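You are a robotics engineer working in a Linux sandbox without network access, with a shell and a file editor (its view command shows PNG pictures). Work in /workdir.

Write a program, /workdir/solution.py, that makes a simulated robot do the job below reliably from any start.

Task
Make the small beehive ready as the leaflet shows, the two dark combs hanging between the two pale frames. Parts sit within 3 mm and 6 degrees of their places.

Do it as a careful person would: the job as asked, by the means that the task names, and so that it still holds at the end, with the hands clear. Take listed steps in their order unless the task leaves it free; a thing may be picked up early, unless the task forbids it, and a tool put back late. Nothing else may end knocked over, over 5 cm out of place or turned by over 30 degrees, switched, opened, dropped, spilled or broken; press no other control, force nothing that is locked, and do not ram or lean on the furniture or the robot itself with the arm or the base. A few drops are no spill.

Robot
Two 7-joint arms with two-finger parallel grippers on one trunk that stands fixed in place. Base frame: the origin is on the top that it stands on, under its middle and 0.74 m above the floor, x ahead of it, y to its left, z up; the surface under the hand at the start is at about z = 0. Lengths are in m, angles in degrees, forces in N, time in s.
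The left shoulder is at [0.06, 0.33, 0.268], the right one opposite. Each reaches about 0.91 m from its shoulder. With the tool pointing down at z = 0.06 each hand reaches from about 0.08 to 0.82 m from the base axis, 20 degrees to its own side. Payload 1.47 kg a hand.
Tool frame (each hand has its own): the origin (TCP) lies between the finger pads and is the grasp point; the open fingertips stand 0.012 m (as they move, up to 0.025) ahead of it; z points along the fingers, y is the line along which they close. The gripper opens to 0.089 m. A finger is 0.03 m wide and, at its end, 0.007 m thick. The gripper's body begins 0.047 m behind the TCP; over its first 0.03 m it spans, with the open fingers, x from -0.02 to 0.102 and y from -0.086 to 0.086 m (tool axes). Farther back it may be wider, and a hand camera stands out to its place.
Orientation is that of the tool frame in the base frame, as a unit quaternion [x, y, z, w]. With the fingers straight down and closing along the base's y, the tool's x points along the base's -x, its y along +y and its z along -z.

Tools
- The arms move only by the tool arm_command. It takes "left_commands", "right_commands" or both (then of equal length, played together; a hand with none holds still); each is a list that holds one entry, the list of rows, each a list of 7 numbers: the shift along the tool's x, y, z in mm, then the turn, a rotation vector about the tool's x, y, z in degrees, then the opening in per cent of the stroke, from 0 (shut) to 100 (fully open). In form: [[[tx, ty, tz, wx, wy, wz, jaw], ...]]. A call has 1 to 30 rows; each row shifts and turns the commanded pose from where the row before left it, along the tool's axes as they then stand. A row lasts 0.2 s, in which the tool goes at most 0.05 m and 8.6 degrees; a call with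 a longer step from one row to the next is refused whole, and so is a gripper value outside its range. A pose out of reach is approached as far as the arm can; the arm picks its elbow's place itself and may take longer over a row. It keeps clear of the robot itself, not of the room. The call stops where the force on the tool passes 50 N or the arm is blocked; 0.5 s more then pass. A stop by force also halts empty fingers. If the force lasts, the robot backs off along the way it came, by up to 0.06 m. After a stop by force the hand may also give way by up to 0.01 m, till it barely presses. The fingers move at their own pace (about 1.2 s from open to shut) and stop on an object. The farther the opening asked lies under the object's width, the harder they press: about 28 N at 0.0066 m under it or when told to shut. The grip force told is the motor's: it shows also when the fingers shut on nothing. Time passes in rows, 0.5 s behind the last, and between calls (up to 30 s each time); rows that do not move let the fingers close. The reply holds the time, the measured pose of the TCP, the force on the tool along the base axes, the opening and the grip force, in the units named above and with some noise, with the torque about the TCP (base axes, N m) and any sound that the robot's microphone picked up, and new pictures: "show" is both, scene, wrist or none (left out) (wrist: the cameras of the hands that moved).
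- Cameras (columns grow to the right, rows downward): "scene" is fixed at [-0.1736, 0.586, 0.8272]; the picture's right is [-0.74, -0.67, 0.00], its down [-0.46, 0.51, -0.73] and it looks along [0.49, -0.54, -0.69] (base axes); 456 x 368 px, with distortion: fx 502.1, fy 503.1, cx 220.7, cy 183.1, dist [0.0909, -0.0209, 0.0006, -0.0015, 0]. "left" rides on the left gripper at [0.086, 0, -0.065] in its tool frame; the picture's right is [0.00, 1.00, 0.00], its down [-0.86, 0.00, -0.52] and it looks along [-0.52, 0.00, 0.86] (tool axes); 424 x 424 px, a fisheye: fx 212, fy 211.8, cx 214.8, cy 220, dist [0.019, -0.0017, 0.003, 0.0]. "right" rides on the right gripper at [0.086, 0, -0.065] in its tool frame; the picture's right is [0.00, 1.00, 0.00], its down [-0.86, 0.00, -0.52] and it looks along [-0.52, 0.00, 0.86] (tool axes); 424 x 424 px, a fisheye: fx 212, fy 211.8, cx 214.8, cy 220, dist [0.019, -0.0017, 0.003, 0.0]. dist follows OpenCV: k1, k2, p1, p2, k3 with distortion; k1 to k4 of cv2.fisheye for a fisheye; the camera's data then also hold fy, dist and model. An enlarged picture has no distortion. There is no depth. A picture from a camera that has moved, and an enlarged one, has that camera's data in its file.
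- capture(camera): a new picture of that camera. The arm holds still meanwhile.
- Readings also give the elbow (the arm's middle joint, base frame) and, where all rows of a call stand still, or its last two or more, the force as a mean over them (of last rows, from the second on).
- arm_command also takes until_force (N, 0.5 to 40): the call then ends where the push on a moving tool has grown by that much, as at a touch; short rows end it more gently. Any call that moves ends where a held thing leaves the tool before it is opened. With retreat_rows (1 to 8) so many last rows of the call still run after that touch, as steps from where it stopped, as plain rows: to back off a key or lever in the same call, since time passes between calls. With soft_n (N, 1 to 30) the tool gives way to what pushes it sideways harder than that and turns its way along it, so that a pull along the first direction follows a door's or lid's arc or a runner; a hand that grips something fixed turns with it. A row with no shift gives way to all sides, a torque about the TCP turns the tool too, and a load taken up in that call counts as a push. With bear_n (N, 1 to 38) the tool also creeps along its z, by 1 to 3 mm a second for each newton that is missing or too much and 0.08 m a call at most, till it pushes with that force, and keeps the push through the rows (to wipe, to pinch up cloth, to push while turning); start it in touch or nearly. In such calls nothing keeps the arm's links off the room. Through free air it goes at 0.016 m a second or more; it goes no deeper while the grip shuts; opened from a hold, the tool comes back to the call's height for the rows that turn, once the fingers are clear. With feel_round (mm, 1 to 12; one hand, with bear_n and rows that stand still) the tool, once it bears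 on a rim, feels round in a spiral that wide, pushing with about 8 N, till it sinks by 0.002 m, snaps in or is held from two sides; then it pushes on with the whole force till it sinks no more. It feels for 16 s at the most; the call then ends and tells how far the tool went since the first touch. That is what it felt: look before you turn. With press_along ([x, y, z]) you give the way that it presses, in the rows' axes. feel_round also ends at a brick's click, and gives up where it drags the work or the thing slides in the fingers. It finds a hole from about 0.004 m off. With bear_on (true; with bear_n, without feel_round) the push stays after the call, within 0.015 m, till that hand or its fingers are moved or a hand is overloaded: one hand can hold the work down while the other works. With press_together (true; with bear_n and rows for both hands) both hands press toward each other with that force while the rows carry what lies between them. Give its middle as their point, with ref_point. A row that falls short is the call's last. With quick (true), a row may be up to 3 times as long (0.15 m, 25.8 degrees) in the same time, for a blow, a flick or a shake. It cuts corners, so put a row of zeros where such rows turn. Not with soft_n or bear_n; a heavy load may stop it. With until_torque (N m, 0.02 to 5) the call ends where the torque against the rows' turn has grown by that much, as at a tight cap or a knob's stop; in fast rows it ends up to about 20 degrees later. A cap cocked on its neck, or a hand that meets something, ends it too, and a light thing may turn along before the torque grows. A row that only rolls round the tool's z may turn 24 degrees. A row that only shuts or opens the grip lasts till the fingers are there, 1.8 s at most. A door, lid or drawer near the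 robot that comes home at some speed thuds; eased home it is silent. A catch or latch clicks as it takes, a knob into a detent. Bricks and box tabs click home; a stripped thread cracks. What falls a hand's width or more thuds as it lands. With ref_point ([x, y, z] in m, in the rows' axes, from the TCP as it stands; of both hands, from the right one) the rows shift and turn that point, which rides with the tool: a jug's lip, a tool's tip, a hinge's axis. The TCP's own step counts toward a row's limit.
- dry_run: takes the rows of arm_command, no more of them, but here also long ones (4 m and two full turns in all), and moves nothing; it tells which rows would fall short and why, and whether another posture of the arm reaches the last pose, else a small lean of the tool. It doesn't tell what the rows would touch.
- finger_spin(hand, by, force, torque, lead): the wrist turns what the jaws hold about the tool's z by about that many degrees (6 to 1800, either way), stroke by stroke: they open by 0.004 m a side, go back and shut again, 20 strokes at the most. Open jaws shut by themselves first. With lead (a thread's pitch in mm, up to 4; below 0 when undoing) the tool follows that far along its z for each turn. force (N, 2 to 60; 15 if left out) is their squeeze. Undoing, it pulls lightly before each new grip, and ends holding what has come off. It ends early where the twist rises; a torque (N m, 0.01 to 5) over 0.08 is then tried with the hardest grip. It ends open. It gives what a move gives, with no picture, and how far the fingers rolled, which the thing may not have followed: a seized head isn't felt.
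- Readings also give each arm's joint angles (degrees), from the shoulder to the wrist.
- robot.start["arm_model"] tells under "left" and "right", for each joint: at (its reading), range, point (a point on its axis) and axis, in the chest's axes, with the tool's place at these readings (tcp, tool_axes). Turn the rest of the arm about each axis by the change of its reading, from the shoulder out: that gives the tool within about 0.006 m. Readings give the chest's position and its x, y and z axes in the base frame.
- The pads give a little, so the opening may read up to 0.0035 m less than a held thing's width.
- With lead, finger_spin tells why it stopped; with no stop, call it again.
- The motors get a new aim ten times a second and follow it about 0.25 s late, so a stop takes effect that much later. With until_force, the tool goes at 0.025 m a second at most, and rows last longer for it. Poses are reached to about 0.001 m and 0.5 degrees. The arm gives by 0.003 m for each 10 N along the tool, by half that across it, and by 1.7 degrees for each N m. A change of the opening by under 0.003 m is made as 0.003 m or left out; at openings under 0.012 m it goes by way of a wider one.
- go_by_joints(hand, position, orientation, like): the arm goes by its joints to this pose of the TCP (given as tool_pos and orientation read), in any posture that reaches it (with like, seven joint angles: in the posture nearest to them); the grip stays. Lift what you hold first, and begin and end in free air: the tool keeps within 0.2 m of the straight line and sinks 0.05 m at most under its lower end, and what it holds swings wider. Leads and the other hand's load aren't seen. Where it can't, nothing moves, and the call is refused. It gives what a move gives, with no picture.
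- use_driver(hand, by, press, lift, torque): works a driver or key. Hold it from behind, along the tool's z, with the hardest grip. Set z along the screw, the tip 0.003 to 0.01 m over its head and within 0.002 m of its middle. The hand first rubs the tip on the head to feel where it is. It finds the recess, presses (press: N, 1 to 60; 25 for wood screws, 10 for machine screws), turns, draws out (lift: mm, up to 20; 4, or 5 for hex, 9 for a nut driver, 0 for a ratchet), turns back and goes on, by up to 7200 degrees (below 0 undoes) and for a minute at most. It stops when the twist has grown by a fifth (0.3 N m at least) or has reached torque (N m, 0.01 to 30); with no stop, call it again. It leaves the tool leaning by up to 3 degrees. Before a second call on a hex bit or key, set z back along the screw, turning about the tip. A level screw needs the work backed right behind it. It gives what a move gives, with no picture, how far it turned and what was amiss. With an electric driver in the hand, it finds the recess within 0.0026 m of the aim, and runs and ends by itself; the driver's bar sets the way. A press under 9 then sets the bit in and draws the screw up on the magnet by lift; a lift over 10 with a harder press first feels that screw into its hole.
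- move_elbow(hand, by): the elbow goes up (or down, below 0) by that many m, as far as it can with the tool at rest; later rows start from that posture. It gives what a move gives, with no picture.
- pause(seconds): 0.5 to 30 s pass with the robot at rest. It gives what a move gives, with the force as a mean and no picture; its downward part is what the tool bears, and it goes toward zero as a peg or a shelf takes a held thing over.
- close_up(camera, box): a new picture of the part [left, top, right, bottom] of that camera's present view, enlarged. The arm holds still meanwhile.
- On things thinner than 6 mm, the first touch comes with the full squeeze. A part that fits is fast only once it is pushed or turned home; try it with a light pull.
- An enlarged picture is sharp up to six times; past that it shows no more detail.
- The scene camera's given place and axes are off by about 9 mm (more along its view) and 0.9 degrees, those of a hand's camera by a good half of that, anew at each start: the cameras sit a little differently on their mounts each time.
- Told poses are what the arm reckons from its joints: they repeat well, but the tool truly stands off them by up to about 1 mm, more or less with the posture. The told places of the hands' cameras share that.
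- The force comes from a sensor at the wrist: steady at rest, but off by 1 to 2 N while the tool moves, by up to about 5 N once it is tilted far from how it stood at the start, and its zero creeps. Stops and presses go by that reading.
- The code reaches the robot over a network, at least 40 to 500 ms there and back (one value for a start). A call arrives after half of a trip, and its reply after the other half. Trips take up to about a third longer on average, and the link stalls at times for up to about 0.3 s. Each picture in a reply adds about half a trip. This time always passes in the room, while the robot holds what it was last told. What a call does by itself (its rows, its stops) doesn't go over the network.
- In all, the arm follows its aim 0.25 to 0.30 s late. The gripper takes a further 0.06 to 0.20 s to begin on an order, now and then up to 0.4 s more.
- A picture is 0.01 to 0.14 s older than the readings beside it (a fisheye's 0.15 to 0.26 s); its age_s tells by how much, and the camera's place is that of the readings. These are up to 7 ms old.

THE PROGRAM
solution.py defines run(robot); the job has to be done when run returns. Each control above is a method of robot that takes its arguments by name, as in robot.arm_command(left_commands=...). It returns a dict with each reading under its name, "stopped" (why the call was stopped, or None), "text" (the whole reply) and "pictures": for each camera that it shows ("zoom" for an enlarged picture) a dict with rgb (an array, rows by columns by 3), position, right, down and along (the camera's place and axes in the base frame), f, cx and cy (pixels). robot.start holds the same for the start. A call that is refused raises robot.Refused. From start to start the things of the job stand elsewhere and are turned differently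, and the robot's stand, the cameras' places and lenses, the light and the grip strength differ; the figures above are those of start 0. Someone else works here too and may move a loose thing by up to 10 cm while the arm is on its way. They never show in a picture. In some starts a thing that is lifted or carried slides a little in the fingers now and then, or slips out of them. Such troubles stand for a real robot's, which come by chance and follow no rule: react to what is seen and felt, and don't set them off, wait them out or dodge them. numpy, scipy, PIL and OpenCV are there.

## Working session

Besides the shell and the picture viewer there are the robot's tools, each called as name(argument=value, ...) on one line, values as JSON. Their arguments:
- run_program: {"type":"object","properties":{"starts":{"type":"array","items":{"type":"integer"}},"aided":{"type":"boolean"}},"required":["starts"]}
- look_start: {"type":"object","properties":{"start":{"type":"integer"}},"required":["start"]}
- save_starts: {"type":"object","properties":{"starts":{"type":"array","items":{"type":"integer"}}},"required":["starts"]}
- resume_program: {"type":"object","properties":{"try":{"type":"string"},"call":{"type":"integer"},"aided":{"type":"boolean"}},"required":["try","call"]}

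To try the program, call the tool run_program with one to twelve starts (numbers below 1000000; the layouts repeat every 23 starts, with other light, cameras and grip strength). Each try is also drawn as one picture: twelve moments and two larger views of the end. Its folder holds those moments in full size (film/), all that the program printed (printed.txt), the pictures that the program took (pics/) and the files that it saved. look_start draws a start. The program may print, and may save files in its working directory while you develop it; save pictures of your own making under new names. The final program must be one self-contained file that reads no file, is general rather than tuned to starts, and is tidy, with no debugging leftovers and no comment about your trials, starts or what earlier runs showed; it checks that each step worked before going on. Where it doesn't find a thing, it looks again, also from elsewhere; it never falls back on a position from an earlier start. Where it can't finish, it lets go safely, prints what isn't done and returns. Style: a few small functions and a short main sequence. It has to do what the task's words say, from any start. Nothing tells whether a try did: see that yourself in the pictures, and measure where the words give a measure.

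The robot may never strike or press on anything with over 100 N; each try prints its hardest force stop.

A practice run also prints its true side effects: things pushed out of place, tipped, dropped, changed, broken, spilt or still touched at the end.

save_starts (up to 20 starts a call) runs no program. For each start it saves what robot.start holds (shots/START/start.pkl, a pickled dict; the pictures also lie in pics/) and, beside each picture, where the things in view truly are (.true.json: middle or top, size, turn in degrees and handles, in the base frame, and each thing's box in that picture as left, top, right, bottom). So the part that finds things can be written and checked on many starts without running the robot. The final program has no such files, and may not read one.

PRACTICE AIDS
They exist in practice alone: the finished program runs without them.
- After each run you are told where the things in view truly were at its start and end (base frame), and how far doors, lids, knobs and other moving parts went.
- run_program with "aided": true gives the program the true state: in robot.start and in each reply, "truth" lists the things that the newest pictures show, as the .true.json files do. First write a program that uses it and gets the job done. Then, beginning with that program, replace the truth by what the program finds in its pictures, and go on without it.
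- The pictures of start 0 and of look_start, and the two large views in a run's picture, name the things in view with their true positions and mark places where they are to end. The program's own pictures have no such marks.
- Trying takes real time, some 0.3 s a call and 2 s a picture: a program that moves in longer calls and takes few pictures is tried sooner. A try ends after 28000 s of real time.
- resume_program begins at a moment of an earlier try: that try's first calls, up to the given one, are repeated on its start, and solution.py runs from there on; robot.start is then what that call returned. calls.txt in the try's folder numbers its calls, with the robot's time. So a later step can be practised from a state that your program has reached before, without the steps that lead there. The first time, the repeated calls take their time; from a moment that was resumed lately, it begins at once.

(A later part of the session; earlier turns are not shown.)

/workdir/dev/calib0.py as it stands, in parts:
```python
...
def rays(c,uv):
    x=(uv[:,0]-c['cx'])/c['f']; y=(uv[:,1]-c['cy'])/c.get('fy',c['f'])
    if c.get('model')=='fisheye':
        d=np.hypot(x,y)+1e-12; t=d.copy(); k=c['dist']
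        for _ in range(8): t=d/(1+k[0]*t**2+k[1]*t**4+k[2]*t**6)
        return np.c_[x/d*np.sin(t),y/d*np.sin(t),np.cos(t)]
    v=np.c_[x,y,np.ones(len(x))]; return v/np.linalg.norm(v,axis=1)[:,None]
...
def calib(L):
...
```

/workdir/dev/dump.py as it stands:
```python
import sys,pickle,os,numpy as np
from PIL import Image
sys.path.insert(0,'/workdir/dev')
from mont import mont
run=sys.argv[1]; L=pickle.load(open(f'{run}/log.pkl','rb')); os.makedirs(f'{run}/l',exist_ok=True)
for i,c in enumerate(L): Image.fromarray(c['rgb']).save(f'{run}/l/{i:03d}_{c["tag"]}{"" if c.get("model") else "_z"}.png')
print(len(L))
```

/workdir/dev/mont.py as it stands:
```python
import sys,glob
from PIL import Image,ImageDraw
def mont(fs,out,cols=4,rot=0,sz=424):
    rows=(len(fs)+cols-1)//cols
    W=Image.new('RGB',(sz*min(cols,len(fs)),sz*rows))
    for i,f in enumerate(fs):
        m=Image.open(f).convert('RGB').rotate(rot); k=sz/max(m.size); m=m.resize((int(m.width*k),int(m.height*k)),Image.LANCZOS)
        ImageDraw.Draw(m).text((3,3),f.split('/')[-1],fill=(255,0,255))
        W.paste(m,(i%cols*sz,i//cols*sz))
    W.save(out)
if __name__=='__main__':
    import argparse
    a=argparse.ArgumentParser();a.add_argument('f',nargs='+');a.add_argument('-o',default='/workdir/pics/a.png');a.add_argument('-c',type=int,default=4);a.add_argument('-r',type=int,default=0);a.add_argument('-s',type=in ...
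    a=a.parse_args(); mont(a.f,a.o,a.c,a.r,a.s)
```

```bash
cd /workdir; cat > dev/calib1.py <<'E'
import sys; sys.path.insert(0,'/workdir/dev')
from calib0 import *
from scipy.sparse import lil_matrix
run=sys.argv[1]
L=pickle.load(open(run+'/log.pkl','rb'))
for a,b in zip(L,L[1:]):
    if a['tool']==b['tool']: print(a['tag'],((a['position']-b['position'])*1000).round(1),np.degrees(np.cross(a['along'],b['along'])).round(3), ((np.array(a['tool'][0])-b['position'])*1000).round(1))
sift=cv2.SIFT_create(contrastThreshold=0.01)
F=[]
for c in L:
    g=cv2.cvtColor(c['rgb'],cv2.COLOR_RGB2GRAY); k,d=sift.detectAndCompute(g,None)
    uv=np.array([p.pt for p in k])-.25; F.append((uv,d))
# same pose: fisheye against zoom
for i in range(len(L)-1):
    if L[i]['tool']==L[i+1]['tool'] and L[i].get('model') and not L[i+1].get('model'):
        j=i+1
        m=[x for x,y in cv2.BFMatcher().knnMatch(F[i][1],F[j][1],k=2) if x.distance<.7*y.distance]
        a=rays(L[i],F[i][0][[x.queryIdx for x in m]]); b=rays(L[j],F[j][0][[x.trainIdx for x in m]])
        d=(a-b)*212; ok=np.linalg.norm(d,axis=1)<3
        print(i,ok.sum(),np.median(d[ok],0).round(2),np.median(abs(d[ok]-np.median(d[ok],0)),0).round(2), L[j]['f'])
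E
python3 dev/calib1.py runs/006_start0
```

```text
hive [-0.1  0.2  0.1] [0.029 0.008 0.018] [ 87.    0.2 -64.8]
hive [ 0.1 -0.1 -0.2] [-0.006 -0.02  -0.016] [ 68.6  68.4 -49.1]
hive [0. 0. 0.] [0.005 0.    0.   ] [  0.6  74.1 -78.9]
hive [0. 0. 0.] [0.    0.004 0.004] [ 24.  100.6 -31.7]
hive [ 0.4 -0.2 -0.5] [0.053 0.021 0.01 ] [ 16.2  65.6 -85.1]
hive [ 0.1 -0.2  0.2] [-0.074  0.004  0.006] [ -8.6  74.5 -77.6]
hive [0. 0. 0.] [0.    0.011 0.004] [ -8.5  74.3 -77.7]
hive [-0.1  0.   0. ] [-0.021  0.04   0.022] [ 14.5  85.3 -64.5]
hive [ 0.1  0.  -0.2] [ 0.053 -0.011  0.021] [ 73.3 -17.  -78.9]
crown [-0.1  0.  -0.1] [0.015 0.    0.009] [ 86.9   0.  -65.1]
crown [0. 0. 0.] [-0.008  0.002 -0.002] [ 48.7  83.4 -48.8]
crown [ 0.   0.1 -0.1] [0.025 0.013 0.009] [ 73.5 -61.7 -50. ]
cage [-0.3  0.   0. ] [ 0.02   0.075 -0.029] [  0.5 -73.3 -79. ]
cage [ 0.   0.1 -0.1] [ 0.042 -0.034 -0.001] [-67.6 -80.5 -22.3]
cage [ 0.  -0.1  0. ] [-0.023 -0.024  0.04 ] [-103.6  -18.3  -21.6]
0 64 [-0.34 -0.04  0.05] [0.41 0.22 0.18] 336.8
2 92 [-0.52 -0.41 -0.05] [0.32 0.33 0.18] 336.9
4 77 [-0.29 -0.13 -0.06] [0.19 0.39 0.14] 335.8
6 95 [-0.22 -0.56 -0.02] [0.33 0.34 0.23] 338.1
8 68 [-0.8  -0.42 -0.06] [0.37 0.38 0.29] 337.9
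10 80 [-0.51 -0.39  0.03] [0.22 0.42 0.15] 340.0
12 78 [-0.25 -0.21  0.01] [0.25 0.48 0.17] 341.0
14 85 [-0.31 -0.45 -0.02] [0.25 0.37 0.13] 336.9
16 69 [-0.22 -0.31 -0.06] [0.36 0.3  0.17] 334.7
22 61 [-0.18 -0.41 -0.09] [0.62 0.35 0.21] 289.8
24 76 [ 0.27 -0.26 -0.04] [0.38 0.53 0.14] 289.8
26 81 [-0.62 -1.19 -0.34] [0.44 0.35 0.21] 289.8
```

```bash
cd /workdir; cat > dev/calib2.py <<'E'
import sys; sys.path.insert(0,'/workdir/dev')
from calib0 import *
def proj(c,q):
    r=np.hypot(q[:,0],q[:,1])+1e-12;t=np.arctan2(r,q[:,2]);k=c['dist']
    d=t*(1+k[0]*t**2+k[1]*t**4+k[2]*t**6+k[3]*t**8)/r
    return np.c_[c['cx']+c['f']*q[:,0]*d,c['cy']+c['fy']*q[:,1]*d]
np.set_printoptions(linewidth=200,precision=2,suppress=True)
for run in sys.argv[1:]:
  L=pickle.load(open(run+'/log.pkl','rb'))
  for i in range(len(L)-1):
    if L[i]['tool']==L[i+1]['tool'] and L[i].get('model') and not L[i+1].get('model'):
        a,b=L[i],L[i+1]
        uv=np.mgrid[:424,:424][::-1].reshape(2,-1).T.astype(float)
        m=proj(a,rays(b,uv)).reshape(424,424,2).astype(np.float32)
        w=cv2.remap(cv2.cvtColor(a['rgb'],cv2.COLOR_RGB2GRAY).astype(np.float32),m,None,cv2.INTER_CUBIC)
        z=cv2.GaussianBlur(cv2.cvtColor(b['rgb'],cv2.COLOR_RGB2GRAY).astype(np.float32),(0,0),1.)
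        try:
            cc,H=cv2.findTransformECC(z,w,np.eye(3,dtype=np.float32),cv2.MOTION_HOMOGRAPHY,(3,50,1e-6),None,3)
        except Exception as e: continue
        P=np.array([[[60,60],[364,60],[212,212],[60,364],[364,364]]],np.float32)
        print(i,round(cc,3),b['f'],b['cx'],b['cy'],(cv2.perspectiveTransform(P,H)-P).ravel())
E
python3 dev/calib2.py runs/006_start0 runs/007_start0
```

```text
0 0.983 336.8 213.8 339.3 [-0.39  0.25  0.04  0.15 -0.38  0.12 -0.43 -0.28 -0.4  -0.04]
2 0.985 336.9 211.3 339.2 [-1.68 -0.12 -1.78 -1.13 -1.36 -0.77 -0.9  -0.45 -0.77 -1.17]
4 0.985 335.8 213.8 341.4 [-0.73 -0.98 -0.6  -0.66 -0.55 -0.68 -0.59 -0.63 -0.24 -0.25]
6 0.985 338.1 213.8 337.3 [-0.05 -1.33 -0.6  -0.61 -0.31 -1.16 -0.53 -1.2  -0.64 -1.05]
8 0.98 337.9 211.3 337.0 [-1.6  -1.61 -1.92 -0.75 -1.86 -1.25 -2.   -1.55 -1.83 -0.61]
10 0.983 340.0 206.3 333.3 [-1.95 -1.85 -0.51 -1.61 -0.86 -0.72 -0.69 -0.36 -0.58 -0.41]
12 0.983 341.0 206.3 331.3 [-0.79 -1.15 -0.65 -0.7  -0.48 -0.66 -0.36 -0.56 -0.36 -0.35]
14 0.982 336.9 216.4 339.6 [-0.66 -1.28 -0.4  -0.85 -0.55 -0.84 -0.63 -0.87 -0.45 -0.41]
16 0.983 334.7 211.3 343.2 [-0.93 -0.81 -0.22 -1.66 -0.76 -0.83 -0.75 -0.54 -0.58 -0.85]
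22 0.985 289.8 211.4 330.6 [-1.03 -2.31 -0.42 -0.95 -0.65 -1.04 -1.2  -0.81 -0.52 -0.03]
24 0.987 289.8 211.4 330.6 [-0.18  0.49 -0.31 -1.04 -0.15 -0.3   0.51 -0.07  0.69 -0.28]
26 0.984 289.8 213.8 330.8 [-1.96 -3.88  0.41 -3.26 -0.83 -2.12 -1.21 -1.83 -0.85 -1.52]
0 0.982 392.8 213.9 350.4 [-1.88 -1.34 -1.02 -1.09 -1.12 -0.92 -1.49 -0.48 -1.11 -1.25]
2 0.982 391.7 214.1 352.6 [-1.2  -1.03 -0.48 -1.92 -0.76 -1.12 -0.28 -1.08 -0.6  -1.47]
4 0.98 391.7 214.1 352.6 [-1.14 -1.19 -0.71 -1.23 -0.7  -1.07 -1.04 -0.55 -0.57 -1.27]
6 0.981 392.8 208.5 350.4 [ 0.18 -2.24  0.48 -2.65  0.32 -1.97  0.19 -1.3   0.42 -1.73]
8 0.982 383.0 189.4 370.3 [-0.92 -0.97 -0.9  -0.88 -1.   -0.79 -1.19 -0.63 -1.21 -0.75]
10 0.977 392.8 216.7 350.6 [-1.26 -1.12 -0.45 -0.79 -1.17 -0.54 -1.44 -0.73 -1.64 -0.54]
29 0.984 342.2 208.8 328.9 [-0.81 -1.86 -0.97 -1.3  -0.61 -1.36 -0.81 -0.86 -0.34 -0.79]
31 0.988 335.8 208.8 341.4 [-0.91 -1.2  -0.65 -1.03 -0.62 -0.79 -0.74 -0.38 -0.69 -0.76]
33 0.987 336.9 216.4 339.6 [-0.44 -0.89  0.03 -0.71 -0.48 -0.61 -0.82 -0.68 -0.75 -0.58]
35 0.99 324.5 239.4 362.6 [-0.86 -0.62 -0.28 -0.68 -0.64 -0.49 -0.83 -0.48 -0.51 -0.46]
```

```bash
cd /workdir; cat > dev/lib1.py <<'E'
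import numpy as np, pickle, time
from scipy.spatial.transform import Rotation as Rot
def pose(p=(0,0,0),R=None):
    T=np.eye(4); T[:3,3]=p
    if R is not None: T[:3,:3]=R
    return T
def rot(ax,deg): return pose(R=Rot.from_euler(ax,deg,degrees=True).as_matrix())
def down(yaw=0,pitch=0): return rot('z',yaw)@rot('y',180-pitch)
inv=np.linalg.inv
def project(c,P):
    q=(P-c['position'])@np.array([c['right'],c['down'],c['along']]).T
    if c.get('model')=='fisheye':
        r=np.hypot(q[:,0],q[:,1])+1e-12;t=np.arctan2(r,q[:,2]);k=c['dist']
        d=t*(1+k[0]*t**2+k[1]*t**4+k[2]*t**6+k[3]*t**8)/r
        return np.c_[c['cx']+c['f']*q[:,0]*d,c['cy']+c['fy']*q[:,1]*d]
    return np.c_[c['cx']+c['f']*q[:,0]/q[:,2],c['cy']+c['f']*q[:,1]/q[:,2]]
LOG=[]
class Arm:
    def __init__(s,robot,h,state):
        s.r=robot;s.h=h;s.st=state;s.jaw=100
        m=robot.start['arm_model'][h]; ch=np.array(robot.start['chest position'])
        s.at=np.radians(m['at']); s.lim=np.radians(m['range']); s.pt=np.array(m['point'])+ch; s.ax=np.array(m['axis']); s.ax/=np.linalg.norm(s.ax,axis=1)[:,None]
        s.T0=pose(np.array(m['tcp'])+ch,Rot.from_matrix(np.array(m['tool_axes']).T).as_matrix())
        s.side=1 if h=='right' else -1
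    def fk(s,q):
        Rs=Rot.from_rotvec(s.ax*(q-s.at)[:,None]).as_matrix()
        T=np.eye(4);P=[];A=[]
        for R,p,a in zip(Rs,s.pt,s.ax):
            P.append(T[:3,:3]@p+T[:3,3]);A.append(T[:3,:3]@a); T=T@pose(p-R@p,R)
        return T@s.T0,np.array(P),np.array(A)
    def ik(s,G,q=None):
        if q is None:
            w=(G@[0,0,-.25,1])[:3]-s.pt[0]; az=np.arctan2(w[1],w[0]); yaw=np.arctan2(-G[0,1],G[1,1])
            q=np.array([s.side*az,0,0,2.1,0,1.,s.side*((az-yaw)%(2*np.pi)-np.pi)])
        W=np.array([1,1,.3,1,1,1,1])
        for i in range(60):
            T,P,A=s.fk(q)
            e=np.r_[G[:3,3]-T[:3,3],.3*Rot.from_matrix(G[:3,:3]@T[:3,:3].T).as_rotvec()]
            if np.abs(e).max()<3e-4: return q
            J=np.r_[np.cross(A,T[:3,3]-P).T,.3*A.T]*W
            d=W*(J.T@np.linalg.solve(J@J.T+1e-4*np.eye(6),e))
            q=np.clip(q+d*min(1,.4/np.abs(d).max()),s.lim[:,0]+.05,s.lim[:,1]-.05)
        return None
    def upd(s,r): s.st.update(r); return r
    @property
    def T(s): return pose(s.st[s.h+'_tool_pos'],Rot.from_quat(s.st[s.h+'_orientation']).as_matrix())
    @property
    def q(s): return np.radians(s.st[s.h+'_joint angles'])
    def jump(s,G):
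        q=s.ik(G)
        if q is None: print('no ik',G[:3,3]); return False
        t=s.st['clock']; w=time.time()
        try: r=s.upd(s.r.go_by_joints(hand=s.h,position=G[:3,3].tolist(),orientation=Rot.from_matrix(G[:3,:3]).as_quat().tolist(),like=np.degrees(q).tolist()))
        except s.r.Refused as e: print('refused',e); return False
        print('jump',np.degrees(q).round(),np.round(s.st[s.h+'_joint angles']),round(s.st['clock']-t,1),round(time.time()-w,1),((s.T-G)[:3,3]*1000).round(1),r['stopped'] or '')
        return True
    def rows(s,G,step=.045,turn=8):
        T=s.T; d=G[:3,3]-T[:3,3]; w=Rot.from_matrix(T[:3,:3].T@G[:3,:3]).as_rotvec()
        n=int(max(1,np.ceil(np.linalg.norm(d)/step),np.ceil(np.degrees(np.linalg.norm(w))/turn)))
        return [[*map(float,(T[:3,:3]@Rot.from_rotvec(w*i/n).as_matrix()).T@d/n*1000),*map(float,np.degrees(w/n)),s.jaw] for i in range(n)]
    def send(s,rows,**kw):
        for i in range(0,len(rows),30):
            r=s.upd(s.r.arm_command(**{s.h+'_commands':[rows[i:i+30]]},**kw))
            if r['stopped']: print('STOP',r['stopped']); break
        return r
    def move(s,G,step=.045,**kw): return s.send(s.rows(G,step),**kw)
    def grip(s,gap): s.jaw=float(np.clip(gap/.0889*100,0,100)); return s.send([[0]*6+[s.jaw]])
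    def wait(s,t=.5): return s.upd(s.r.pause(seconds=t))
    def cam(s):
        T=s.T; c=dict(s.r.start['pictures'][s.h]); R=T[:3,:3]
        c.update(position=T[:3,3]+R@[.086,0,-.065],right=R@[0,1,0],down=R@[-.856,0,-.517],along=R@[-.517,0,.856]); return c
    def snap(s,tag,pt=None,half=100,box=None):
        if pt is not None:
            u,v=project(s.cam(),np.array([pt]))[0]; box=[int(max(0,u-half)),int(max(0,v-half)),int(min(424,u+half)),int(min(424,v+half))]
        r=s.r.close_up(camera=s.h,box=box) if box else s.r.capture(camera=s.h)
        c=dict(r['pictures']['zoom' if box else s.h]); c.update(tag=tag,hand=s.h,T=s.T,q=s.q,gap=s.st[s.h+'_finger_gap'],box=box,truth=r.get('truth'),tool=(s.st[s.h+'_tool_pos'],s.st[s.h+'_orientation']))
        LOG.append(c); return c
def viewpose(pt,dist,yaw,pitch=0,off=15):
    T=down(yaw,pitch); a=np.radians(31.1-off); R=T[:3,:3]
    T[:3,3]=np.array(pt)-R@[-np.sin(a),0,np.cos(a)]*dist-R@[.086,0,-.065]; return T
def arms(robot):
    st=dict(robot.start); return Arm(robot,'left',st),Arm(robot,'right',st)
def save(): pickle.dump(LOG,open('log.pkl','wb'))
E
cat dev/lib1.py > solution.py; cat >> solution.py <<'E'
def run(robot):
    L,R=arms(robot)
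    L.jump(pose([.15,.7,.35])@down(-90))
    H=[.341,-.004,.08]
    for i,(yaw,pitch) in enumerate([(-13,-10),(-60,0),(-103,-10),(-103,20),(-150,0),(167,-10),(120,10),(77,-15),(77,25)]):
        if R.jump(viewpose(H,.30,yaw,pitch)):
            R.wait(); R.snap('hive',H,100)
            if i==0:
                R.snap('hive'); R.snap('hive',H,50); R.snap('hive',box=[100,40,150,90]);R.snap('fing',box=[40,100,390,424])
    for yaw,pitch,pt in[(77,-10,[.40,-.02,.09]),(-103,-10,[.40,-.02,.09]),(-103,15,[.40,-.02,.09]),(-13,10,[.40,-.02,.09]),(167,0,[.40,-.02,.09]),(-103,0,[.28,.01,.1]),(77,0,[.28,.01,.1]),(77,25,[.28,-.068,.04])]:
        if R.jump(viewpose(pt,.22,yaw,pitch,20)):
            R.wait(); R.snap('part',pt,70)
    R.jump(pose([.3,-.3,.3])@down(120))
    for p in ([.5,-.3,.3],[.3,0,.25],[.3,-.6,.25],[.3,-.3,.3]):
        G=pose(p)@down(120); R.move(G); print(np.degrees(R.q).round(),((R.T-G)[:3,3]*1000).round(1))
    for y in (200,280,200,120):
        G=pose(p)@down(y); R.move(G); print(np.degrees(R.q).round(),((R.T-G)[:3,3]*1000).round(1))
    print(R.wait()['text'])
    save()
E
```

```text
(no output)
```

run_program(starts=[0])

```text
start 0: the program ran to its end; ended at 89 s after 66 calls; force stops 0; side effects: none; picture: runs/008_start0/film.png
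truly, at the start (base frame, m): hive box middle [0.341, -0.004, 0.06], turned -13.0 degrees; foundation frame middle [0.259, 0.253, 0.062], turned -96.0 degrees; comb frame middle [0.268, 0.332, 0.062], turned -96.0 degrees; comb frame middle [0.255, 0.213, 0.062], turned -96.0 degrees; foundation frame middle [0.263, 0.293, 0.062], turned -96.0 degrees; queen excluder middle [0.273, 0.38, 0.061], turned -96.0 degrees; entrance slide middle [0.29, 0.474, 0.005], turned -15.0 degrees; feeder trough middle [0.617, 0.343, 0.049], turned 99.0 degrees; cork float middle [0.119, 0.028, 0.045], turned -89.0 degrees; cork float middle [0.479, 0.329, 0.045], turned -179.0 degrees; crown board middle [0.269, -0.279, 0.012], turned -87.0 degrees; queen cage middle [0.177, -0.502, 0.027], turned -133.0 degrees; feed bung middle [0.381, -0.572, 0.01], turned 16.0 degrees; hive roof middle [0.508, -0.269, 0.029], turned 176.0 degrees; frame holder middle [0.265, 0.313, 0.051], turned -96.0 degrees; leaflet middle [0.637, 0.069, 0.133], turned -81.0 degrees
truly, at the end (base frame, m): hive box middle [0.341, -0.004, 0.06], turned -13.0 degrees; foundation frame middle [0.259, 0.253, 0.062], turned -96.0 degrees; comb frame middle [0.268, 0.332, 0.062], turned -96.0 degrees; comb frame middle [0.255, 0.213, 0.062], turned -96.0 degrees; foundation frame middle [0.263, 0.293, 0.062], turned -96.0 degrees; queen excluder middle [0.273, 0.38, 0.061], turned -96.0 degrees; entrance slide middle [0.29, 0.474, 0.005], turned -15.0 degrees; feeder trough middle [0.617, 0.343, 0.049], turned 99.0 degrees; cork float middle [0.119, 0.028, 0.045], turned -89.0 degrees; cork float middle [0.479, 0.329, 0.045], turned -179.0 degrees; crown board middle [0.269, -0.279, 0.012], turned -87.0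 degrees; queen cage middle [0.177, -0.502, 0.027], turned -133.0 degrees; feed bung middle [0.381, -0.572, 0.01], turned 16.0 degrees; hive roof middle [0.508, -0.269, 0.029], turned 176.0 degrees; cage holder middle [0.282, -0.445, 0.025], turned -90.0 degrees
. -13.   0. 120.  10.  72.  96.] [ 41. -13.  -2. 120.  10.  72.  97.] 1.3 1.6 [-0.   0.1 -0.2] 
jump [ 55.  13.  -0.  88.  -5.  93. 159.] [ 55.  14.   0.  87.  -5.  93. 159.] 2.3 2.2 [ 0.2 -0.1  0.4] 
jump [ 33. -40.  -0. 149.  21.  54. 126.] [ 33. -40.  -0. 149.  21.  54. 126.] 2.1 2.6 [ 0.2 -0.8 -0. ] 
jump [ 49.  16.   0.  94.  -5.  78. 153.] [ 46.  17.   4.  94.  -6.  78. 154.] 2.1 2.2 [ 0.   0.5 -0.5] 
jump [ 33. -18.   0. 137.   9.  54. -48.] [ 35. -18.  -2. 137.   8.  54. -48.] 4.8 4.9 [ 0.6  0.1 -0. ] 
jump [ 46.   7.  -0. 104.  -8.  82. -29.] [ 40.   7.   7. 104.  -8.  82. -28.] 1.5 1.4 [-0.3  0.1 -0.6] 
jump [  44.   -5.   -0.  121.  -10.   59. -118.] [  36.   -5.    8.  121.   -9.   59. -119.] 2.6 2.5 [ 0.3 -0.4  0. ] 
jump [ 47.  -7.  -0. 122.   0.  64.  60.] [ 45.  -7.   2. 122.   0.  64.  60.] 4.4 4.9 [ 0.1  0.7 -0.1] 
jump [ 55. -21.   0. 134.   0.  67. -22.] [ 54. -21.   1. 134.   0.  67. -22.] 2.5 2.7 [ 0.1 -0.3 -0.3] 
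jump [ 59.  -5.   0. 119.   0.  66. 162.] [ 51.  -5.   8. 119.   1.  66. 162.] 4.5 4.7 [-0.2  0.1 -0.2] 
jump [ 41. -44.  -0. 166.  23.  40. 129.] [ 41. -44.   0. 166.  23.  39. 129.] 1.8 1.8 [-0.1  0.2 -0.5] 
jump [  7. -48.  -0. 144.   0.  84.  67.] [  6. -48.   0. 144.   1.  84.  66.] 2.1 2.1 [ 0.3 -0.2  0.2] 
[  4.  -7.  -0. 113.  -0.  74.  64.] [ 0.2  0.  -0.9]
[ 21. -14.  30. 126.   8.  67. 107.] [ 1.3 -0.6  0.6]
[  2. -32. -43. 135. -22.  71.  31.] [-3.   0.4 -2.5]
[ 10. -48.  -2. 144.  -1.  84.  69.] [0.2 0.1 0.6]
[ 34. -51. -18. 143. -13.  87.   4.] [ 0.3  0.8 -0.3]
[ 58. -60. -30. 142. -26.  94. -60.] [-0.6 -0.1 -0.5]
[ 34. -50. -17. 143. -13.  87.   3.] [-0.1  0.1 -0.6]
[ 10. -48.  -2. 143.  -1.  84.  69.] [ 0.3 -0.2  0.1]
clock: 89.4
left_tool_pos: [0.1501, 0.7004, 0.3497]
left_orientation: [0.708, 0.707, 0.001, 0.001]
left_contact_force: [0.2, -0.2, 0.0]
left_mean force: [0.12, -0.01, 0.05]
left_moment: [0.03, 0.02, 0.01]
left_finger_gap: 0.0889
left_grasp_force: 0.0
left_joint angles: [-74.5, -18.7, -1.6, 115.9, -0.4, 82.9, 14.0]
left_elbow: [0.047, 0.2878, 0.5622]
right_tool_pos: [0.3003, -0.3002, 0.3003]
right_orientation: [0.865, -0.502, -0.001, 0.0]
right_contact_force: [-0.4, 0.0, -0.1]
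right_mean force: [-0.31, -0.09, 0.01]
right_moment: [0.0, -0.07, 0.0]
right_finger_gap: 0.0889
right_grasp_force: 0.0
right_joint angles: [10.0, -47.9, -2.0, 143.4, -1.4, 84.5, 69.1]
right_elbow: [-0.1191, -0.3629, 0.5038]
chest position: [-0.0, -0.0, 0.2682]
chest axes: [[1.0, 0.0, 0.0], [0.0, 1.0, 0.0], [0.0, 0.0, 1.0]]
```

```bash
cd /workdir; python3 dev/dump.py runs/008_start0; cat runs/008_start0/printed.txt | head -40; python3 dev/mont.py runs/008_start0/l/*{part,fing}_z.png -c 3 -s 600; python3 dev/calib0.py runs/008_start0 2>&1 | tail -3
```

```text
21
jump [-76. -19.   0. 116.   0.  83.  14.] [-75. -19.  -1. 116.  -0.  83.  14.] 3.8 4.6 [-0.1  0.7 -0.3] 
jump [  40.   -1.    0.  105.    8.   82. -128.] [  49.   -1.   -8.  105.    8.   81. -128.] 1.8 1.9 [ 0.3 -0.4 -0.2] 
jump [ 49. -10.   0. 115.   0.  75. -71.] [ 50. -10.  -1. 115.   0.  75. -71.] 3.2 3.2 [-0.1  0.8 -0.5] 
jump [ 43. -23.   0. 130.   6.  65. -36.] [ 43. -23.   0. 130.   6.  64. -36.] 1.6 1.4 [ 0.4 -0.1 -0.4] 
jump [ 57.  21.  -0.  78.  -7. 100. -20.] [ 56.  21.   2.  78.  -8. 100. -20.] 2.0 2.9 [-0.3  0.4  0.3] 
jump [ 49. -10.  -0. 115.   0.  75.  19.] [ 52. -10.  -2. 115.  -0.  75.  20.] 1.7 1.8 [ 0.2  0.  -0.2] 
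jump [ 60. -16.  -0. 122. -10.  70.  76.] [ 60. -16.  -0. 122. -10.  70.  76.] 2.0 1.9 [0.4 0.1 0.3] 
jump [ 39. -13.   0. 120.  10.  72.  96.] [ 41. -13.  -2. 120.  10.  72.  97.] 1.3 1.6 [-0.   0.1 -0.2] 
jump [ 55.  13.  -0.  88.  -5.  93. 159.] [ 55.  14.   0.  87.  -5.  93. 159.] 2.3 2.2 [ 0.2 -0.1  0.4] 
jump [ 33. -40.  -0. 149.  21.  54. 126.] [ 33. -40.  -0. 149.  21.  54. 126.] 2.1 2.6 [ 0.2 -0.8 -0. ] 
jump [ 49.  16.   0.  94.  -5.  78. 153.] [ 46.  17.   4.  94.  -6.  78. 154.] 2.1 2.2 [ 0.   0.5 -0.5] 
jump [ 33. -18.   0. 137.   9.  54. -48.] [ 35. -18.  -2. 137.   8.  54. -48.] 4.8 4.9 [ 0.6  0.1 -0. ] 
jump [ 46.   7.  -0. 104.  -8.  82. -29.] [ 40.   7.   7. 104.  -8.  82. -28.] 1.5 1.4 [-0.3  0.1 -0.6] 
jump [  44.   -5.   -0.  121.  -10.   59. -118.] [  36.   -5.    8.  121.   -9.   59. -119.] 2.6 2.5 [ 0.3 -0.4  0. ] 
jump [ 47.  -7.  -0. 122.   0.  64.  60.] [ 45.  -7.   2. 122.   0.  64.  60.] 4.4 4.9 [ 0.1  0.7 -0.1] 
jump [ 55. -21.   0. 134.   0.  67. -22.] [ 54. -21.   1. 134.   0.  67. -22.] 2.5 2.7 [ 0.1 -0.3 -0.3] 
jump [ 59.  -5.   0. 119.   0.  66. 162.] [ 51.  -5.   8. 119.   1.  66. 162.] 4.5 4.7 [-0.2  0.1 -0.2] 
jump [ 41. -44.  -0. 166.  23.  40. 129.] [ 41. -44.   0. 166.  23.  39. 129.] 1.8 1.8 [-0.1  0.2 -0.5] 
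jump [  7. -48.  -0. 144.   0.  84.  67.] [  6. -48.   0. 144.   1.  84.  66.] 2.1 2.1 [ 0.3 -0.2  0.2] 
[  4.  -7.  -0. 113.  -0.  74.  64.] [ 0.2  0.  -0.9]
[ 21. -14.  30. 126.   8.  67. 107.] [ 1.3 -0.6  0.6]
[  2. -32. -43. 135. -22.  71.  31.] [-3.   0.4 -2.5]
[ 10. -48.  -2. 144.  -1.  84.  69.] [0.2 0.1 0.6]
[ 34. -51. -18. 143. -13.  87.   4.] [ 0.3  0.8 -0.3]
[ 58. -60. -30. 142. -26.  94. -60.] [-0.6 -0.1 -0.5]
[ 34. -50. -17. 143. -13.  87.   3.] [-0.1  0.1 -0.6]
[ 10. -48.  -2. 143.  -1.  84.  69.] [ 0.3 -0.2  0.1]
clock: 89.4
left_tool_pos: [0.1501, 0.7004, 0.3497]
left_orientation: [0.708, 0.707, 0.001, 0.001]
left_contact_force: [0.2, -0.2, 0.0]
left_mean force: [0.12, -0.01, 0.05]
left_moment: [0.03, 0.02, 0.01]
left_finger_gap: 0.0889
left_grasp_force: 0.0
left_joint angles: [-74.5, -18.7, -1.6, 115.9, -0.4, 82.9, 14.0]
left_elbow: [0.047, 0.2878, 0.5622]
right_tool_pos: [0.3003, -0.3002, 0.3003]
right_orientation: [0.865, -0.502, -0.001, 0.0]
right_contact_force: [-0.4, 0.0, -0.1]
    f=lambda e:np.concatenate([res(e,*m) for m in M])*1000
               ~~~~~~~~~~~~~~^^^^^^^^^^^^^^^^^^^^^^^^
ValueError: need at least one array to concatenate
```

View /workdir/pics/a.png

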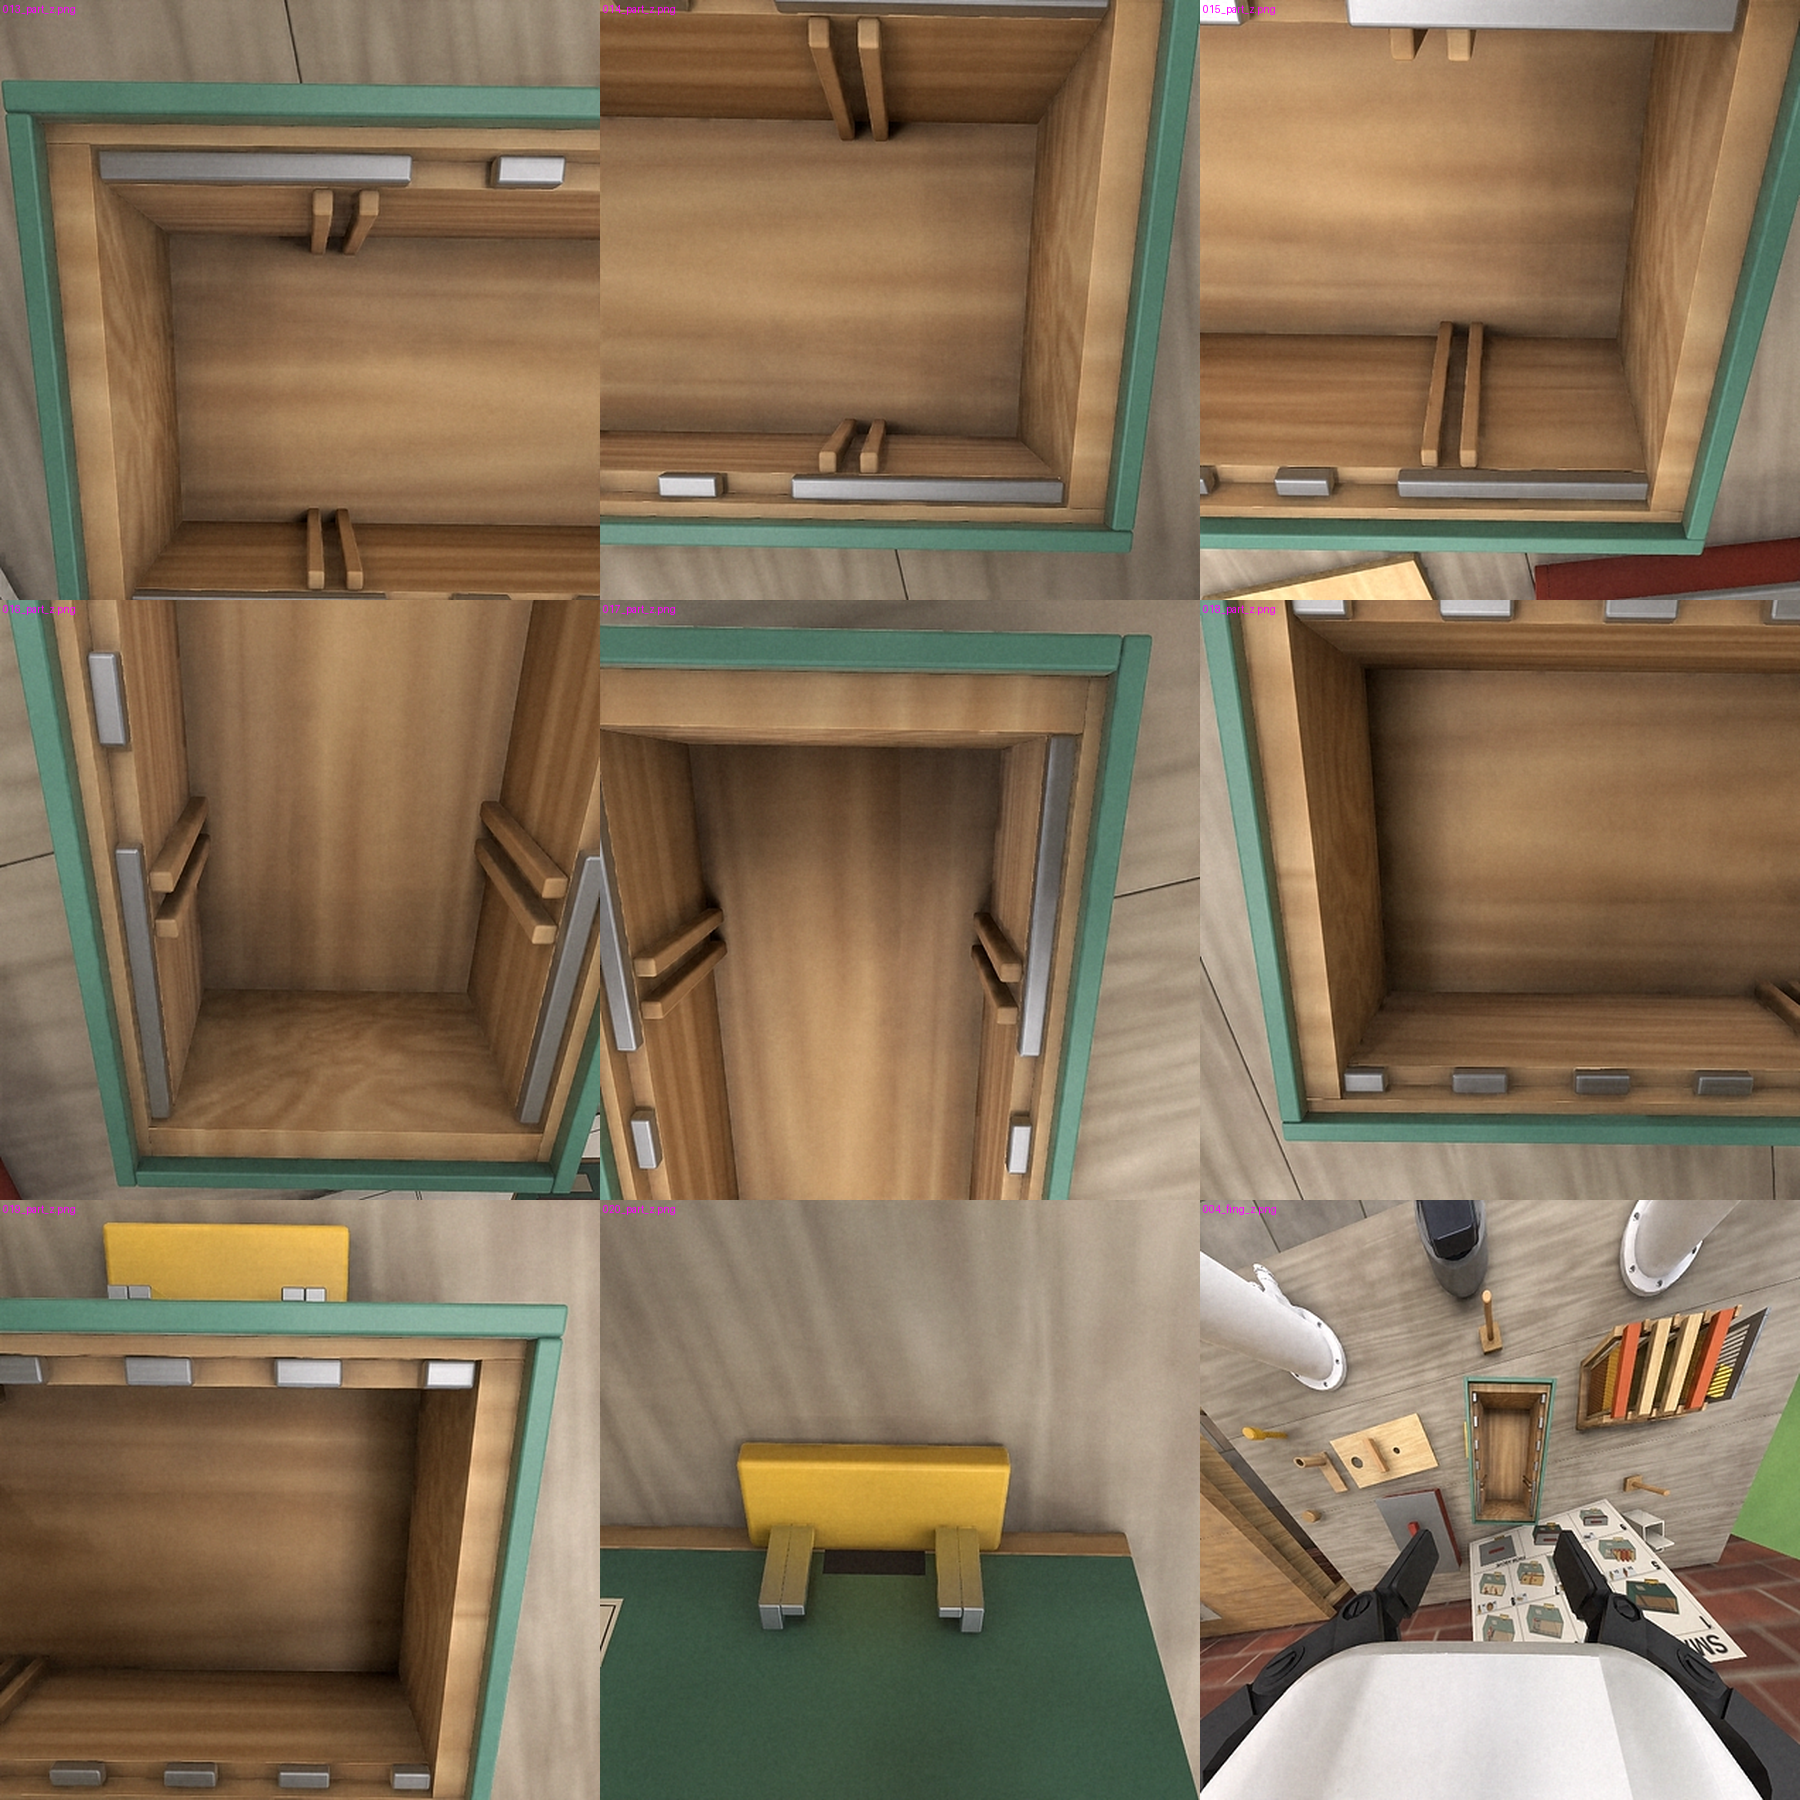

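```bash
cd /workdir; cat > dev/calib3.py <<'E'
import sys; sys.path.insert(0,'/workdir/dev')
from calib0 import *
from lib1 import project
np.set_printoptions(linewidth=200,precision=2,suppress=True)
L=pickle.load(open('runs/008_start0/log.pkl','rb'))
def cmp(a,b):
    uv=np.mgrid[:424,:424][::-1].reshape(2,-1).T.astype(float)
    aa=dict(a,position=np.zeros(3),right=[1,0,0],down=[0,1,0],along=[0,0,1])
    m=project(aa,rays(b,uv)).reshape(424,424,2).astype(np.float32)
    k=b['f']/a['f']
    w=cv2.remap(cv2.cvtColor(a['rgb'],cv2.COLOR_RGB2GRAY).astype(np.float32),m,None,cv2.INTER_CUBIC)
    z=cv2.GaussianBlur(cv2.cvtColor(b['rgb'],cv2.COLOR_RGB2GRAY).astype(np.float32),(0,0),.6*k)
    mask=((m>2)&(m<421)).all(2).astype(np.uint8)
    cc,H=cv2.findTransformECC(z,w,np.eye(2,3,dtype=np.float32),cv2.MOTION_AFFINE,(3,50,1e-6),mask,3)
    P=np.array([[60,60,1],[212,212,1],[364,364,1]])
    print(round(cc,3),a['f'],b['f'],b['cx'],b['cy'],b['box'],'k',round(k,2),(P@H.T-P[:,:2]).ravel(),'corner/corner',-.5*k+.5)
for i,j in[(1,0),(1,2),(1,3),(0,2),(4,0)]: cmp(L[i],L[j])
print([ (c['f'],c['cx'],c['cy'],c['box']) for c in L[:5]])
print(list(calib([c for c in L if c['tag']!='fing' and not c.get('model')])))
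E
python3 dev/calib3.py
```

```text
0.983 212.0 335.8 213.8 341.4 [114, 63, 314, 263] k 1.58 [-0.84 -0.85 -0.72 -0.8  -0.61 -0.75] corner/corner -0.2919811320754717
0.934 212.0 802.6 215.2 450.4 [164, 113, 264, 213] k 3.79 [-2.56 -2.   -2.06 -1.29 -1.57 -0.59] corner/corner -1.392924528301887
0.951 212.0 761.8 659.7 974.9 [100, 40, 150, 90] k 3.59 [-1.38 -2.21 -1.49 -2.53 -1.61 -2.85] corner/corner -1.296698113207547
0.962 335.8 802.6 215.2 450.4 [164, 113, 264, 213] k 2.39 [-0.42 -0.68 -0.48 -0.42 -0.54 -0.16] corner/corner -0.695056581298392
0.974 98.9 335.8 213.8 341.4 [114, 63, 314, 263] k 3.4 [-0.71 -0.76 -0.72 -0.79 -0.74 -0.82] corner/corner -1.197674418604651
[(335.8, 213.8, 341.4, [114, 63, 314, 263]), (212.0, 214.8, 220.0, None), (802.6, 215.2, 450.4, [164, 113, 264, 213]), (761.8, 659.7, 974.9, [100, 40, 150, 90]), (98.9, 211.8, 211.8, [40, 100, 390, 424])]
80 2014 med 0.8051169219486425 before 2.6077249682980423 [3.09 2.67 5.78] [ 0.39 -0.1  -0.18] [0.07 0.19 0.21 0.44 0.28 0.51]
[np.float64(0.00309256897681237), np.float64(0.002667214535457308), np.float64(0.005780591699301805), np.float64(0.006753859558990838), np.float64(-0.0017076172531212156), np.float64(-0.003171392535309256)]
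```

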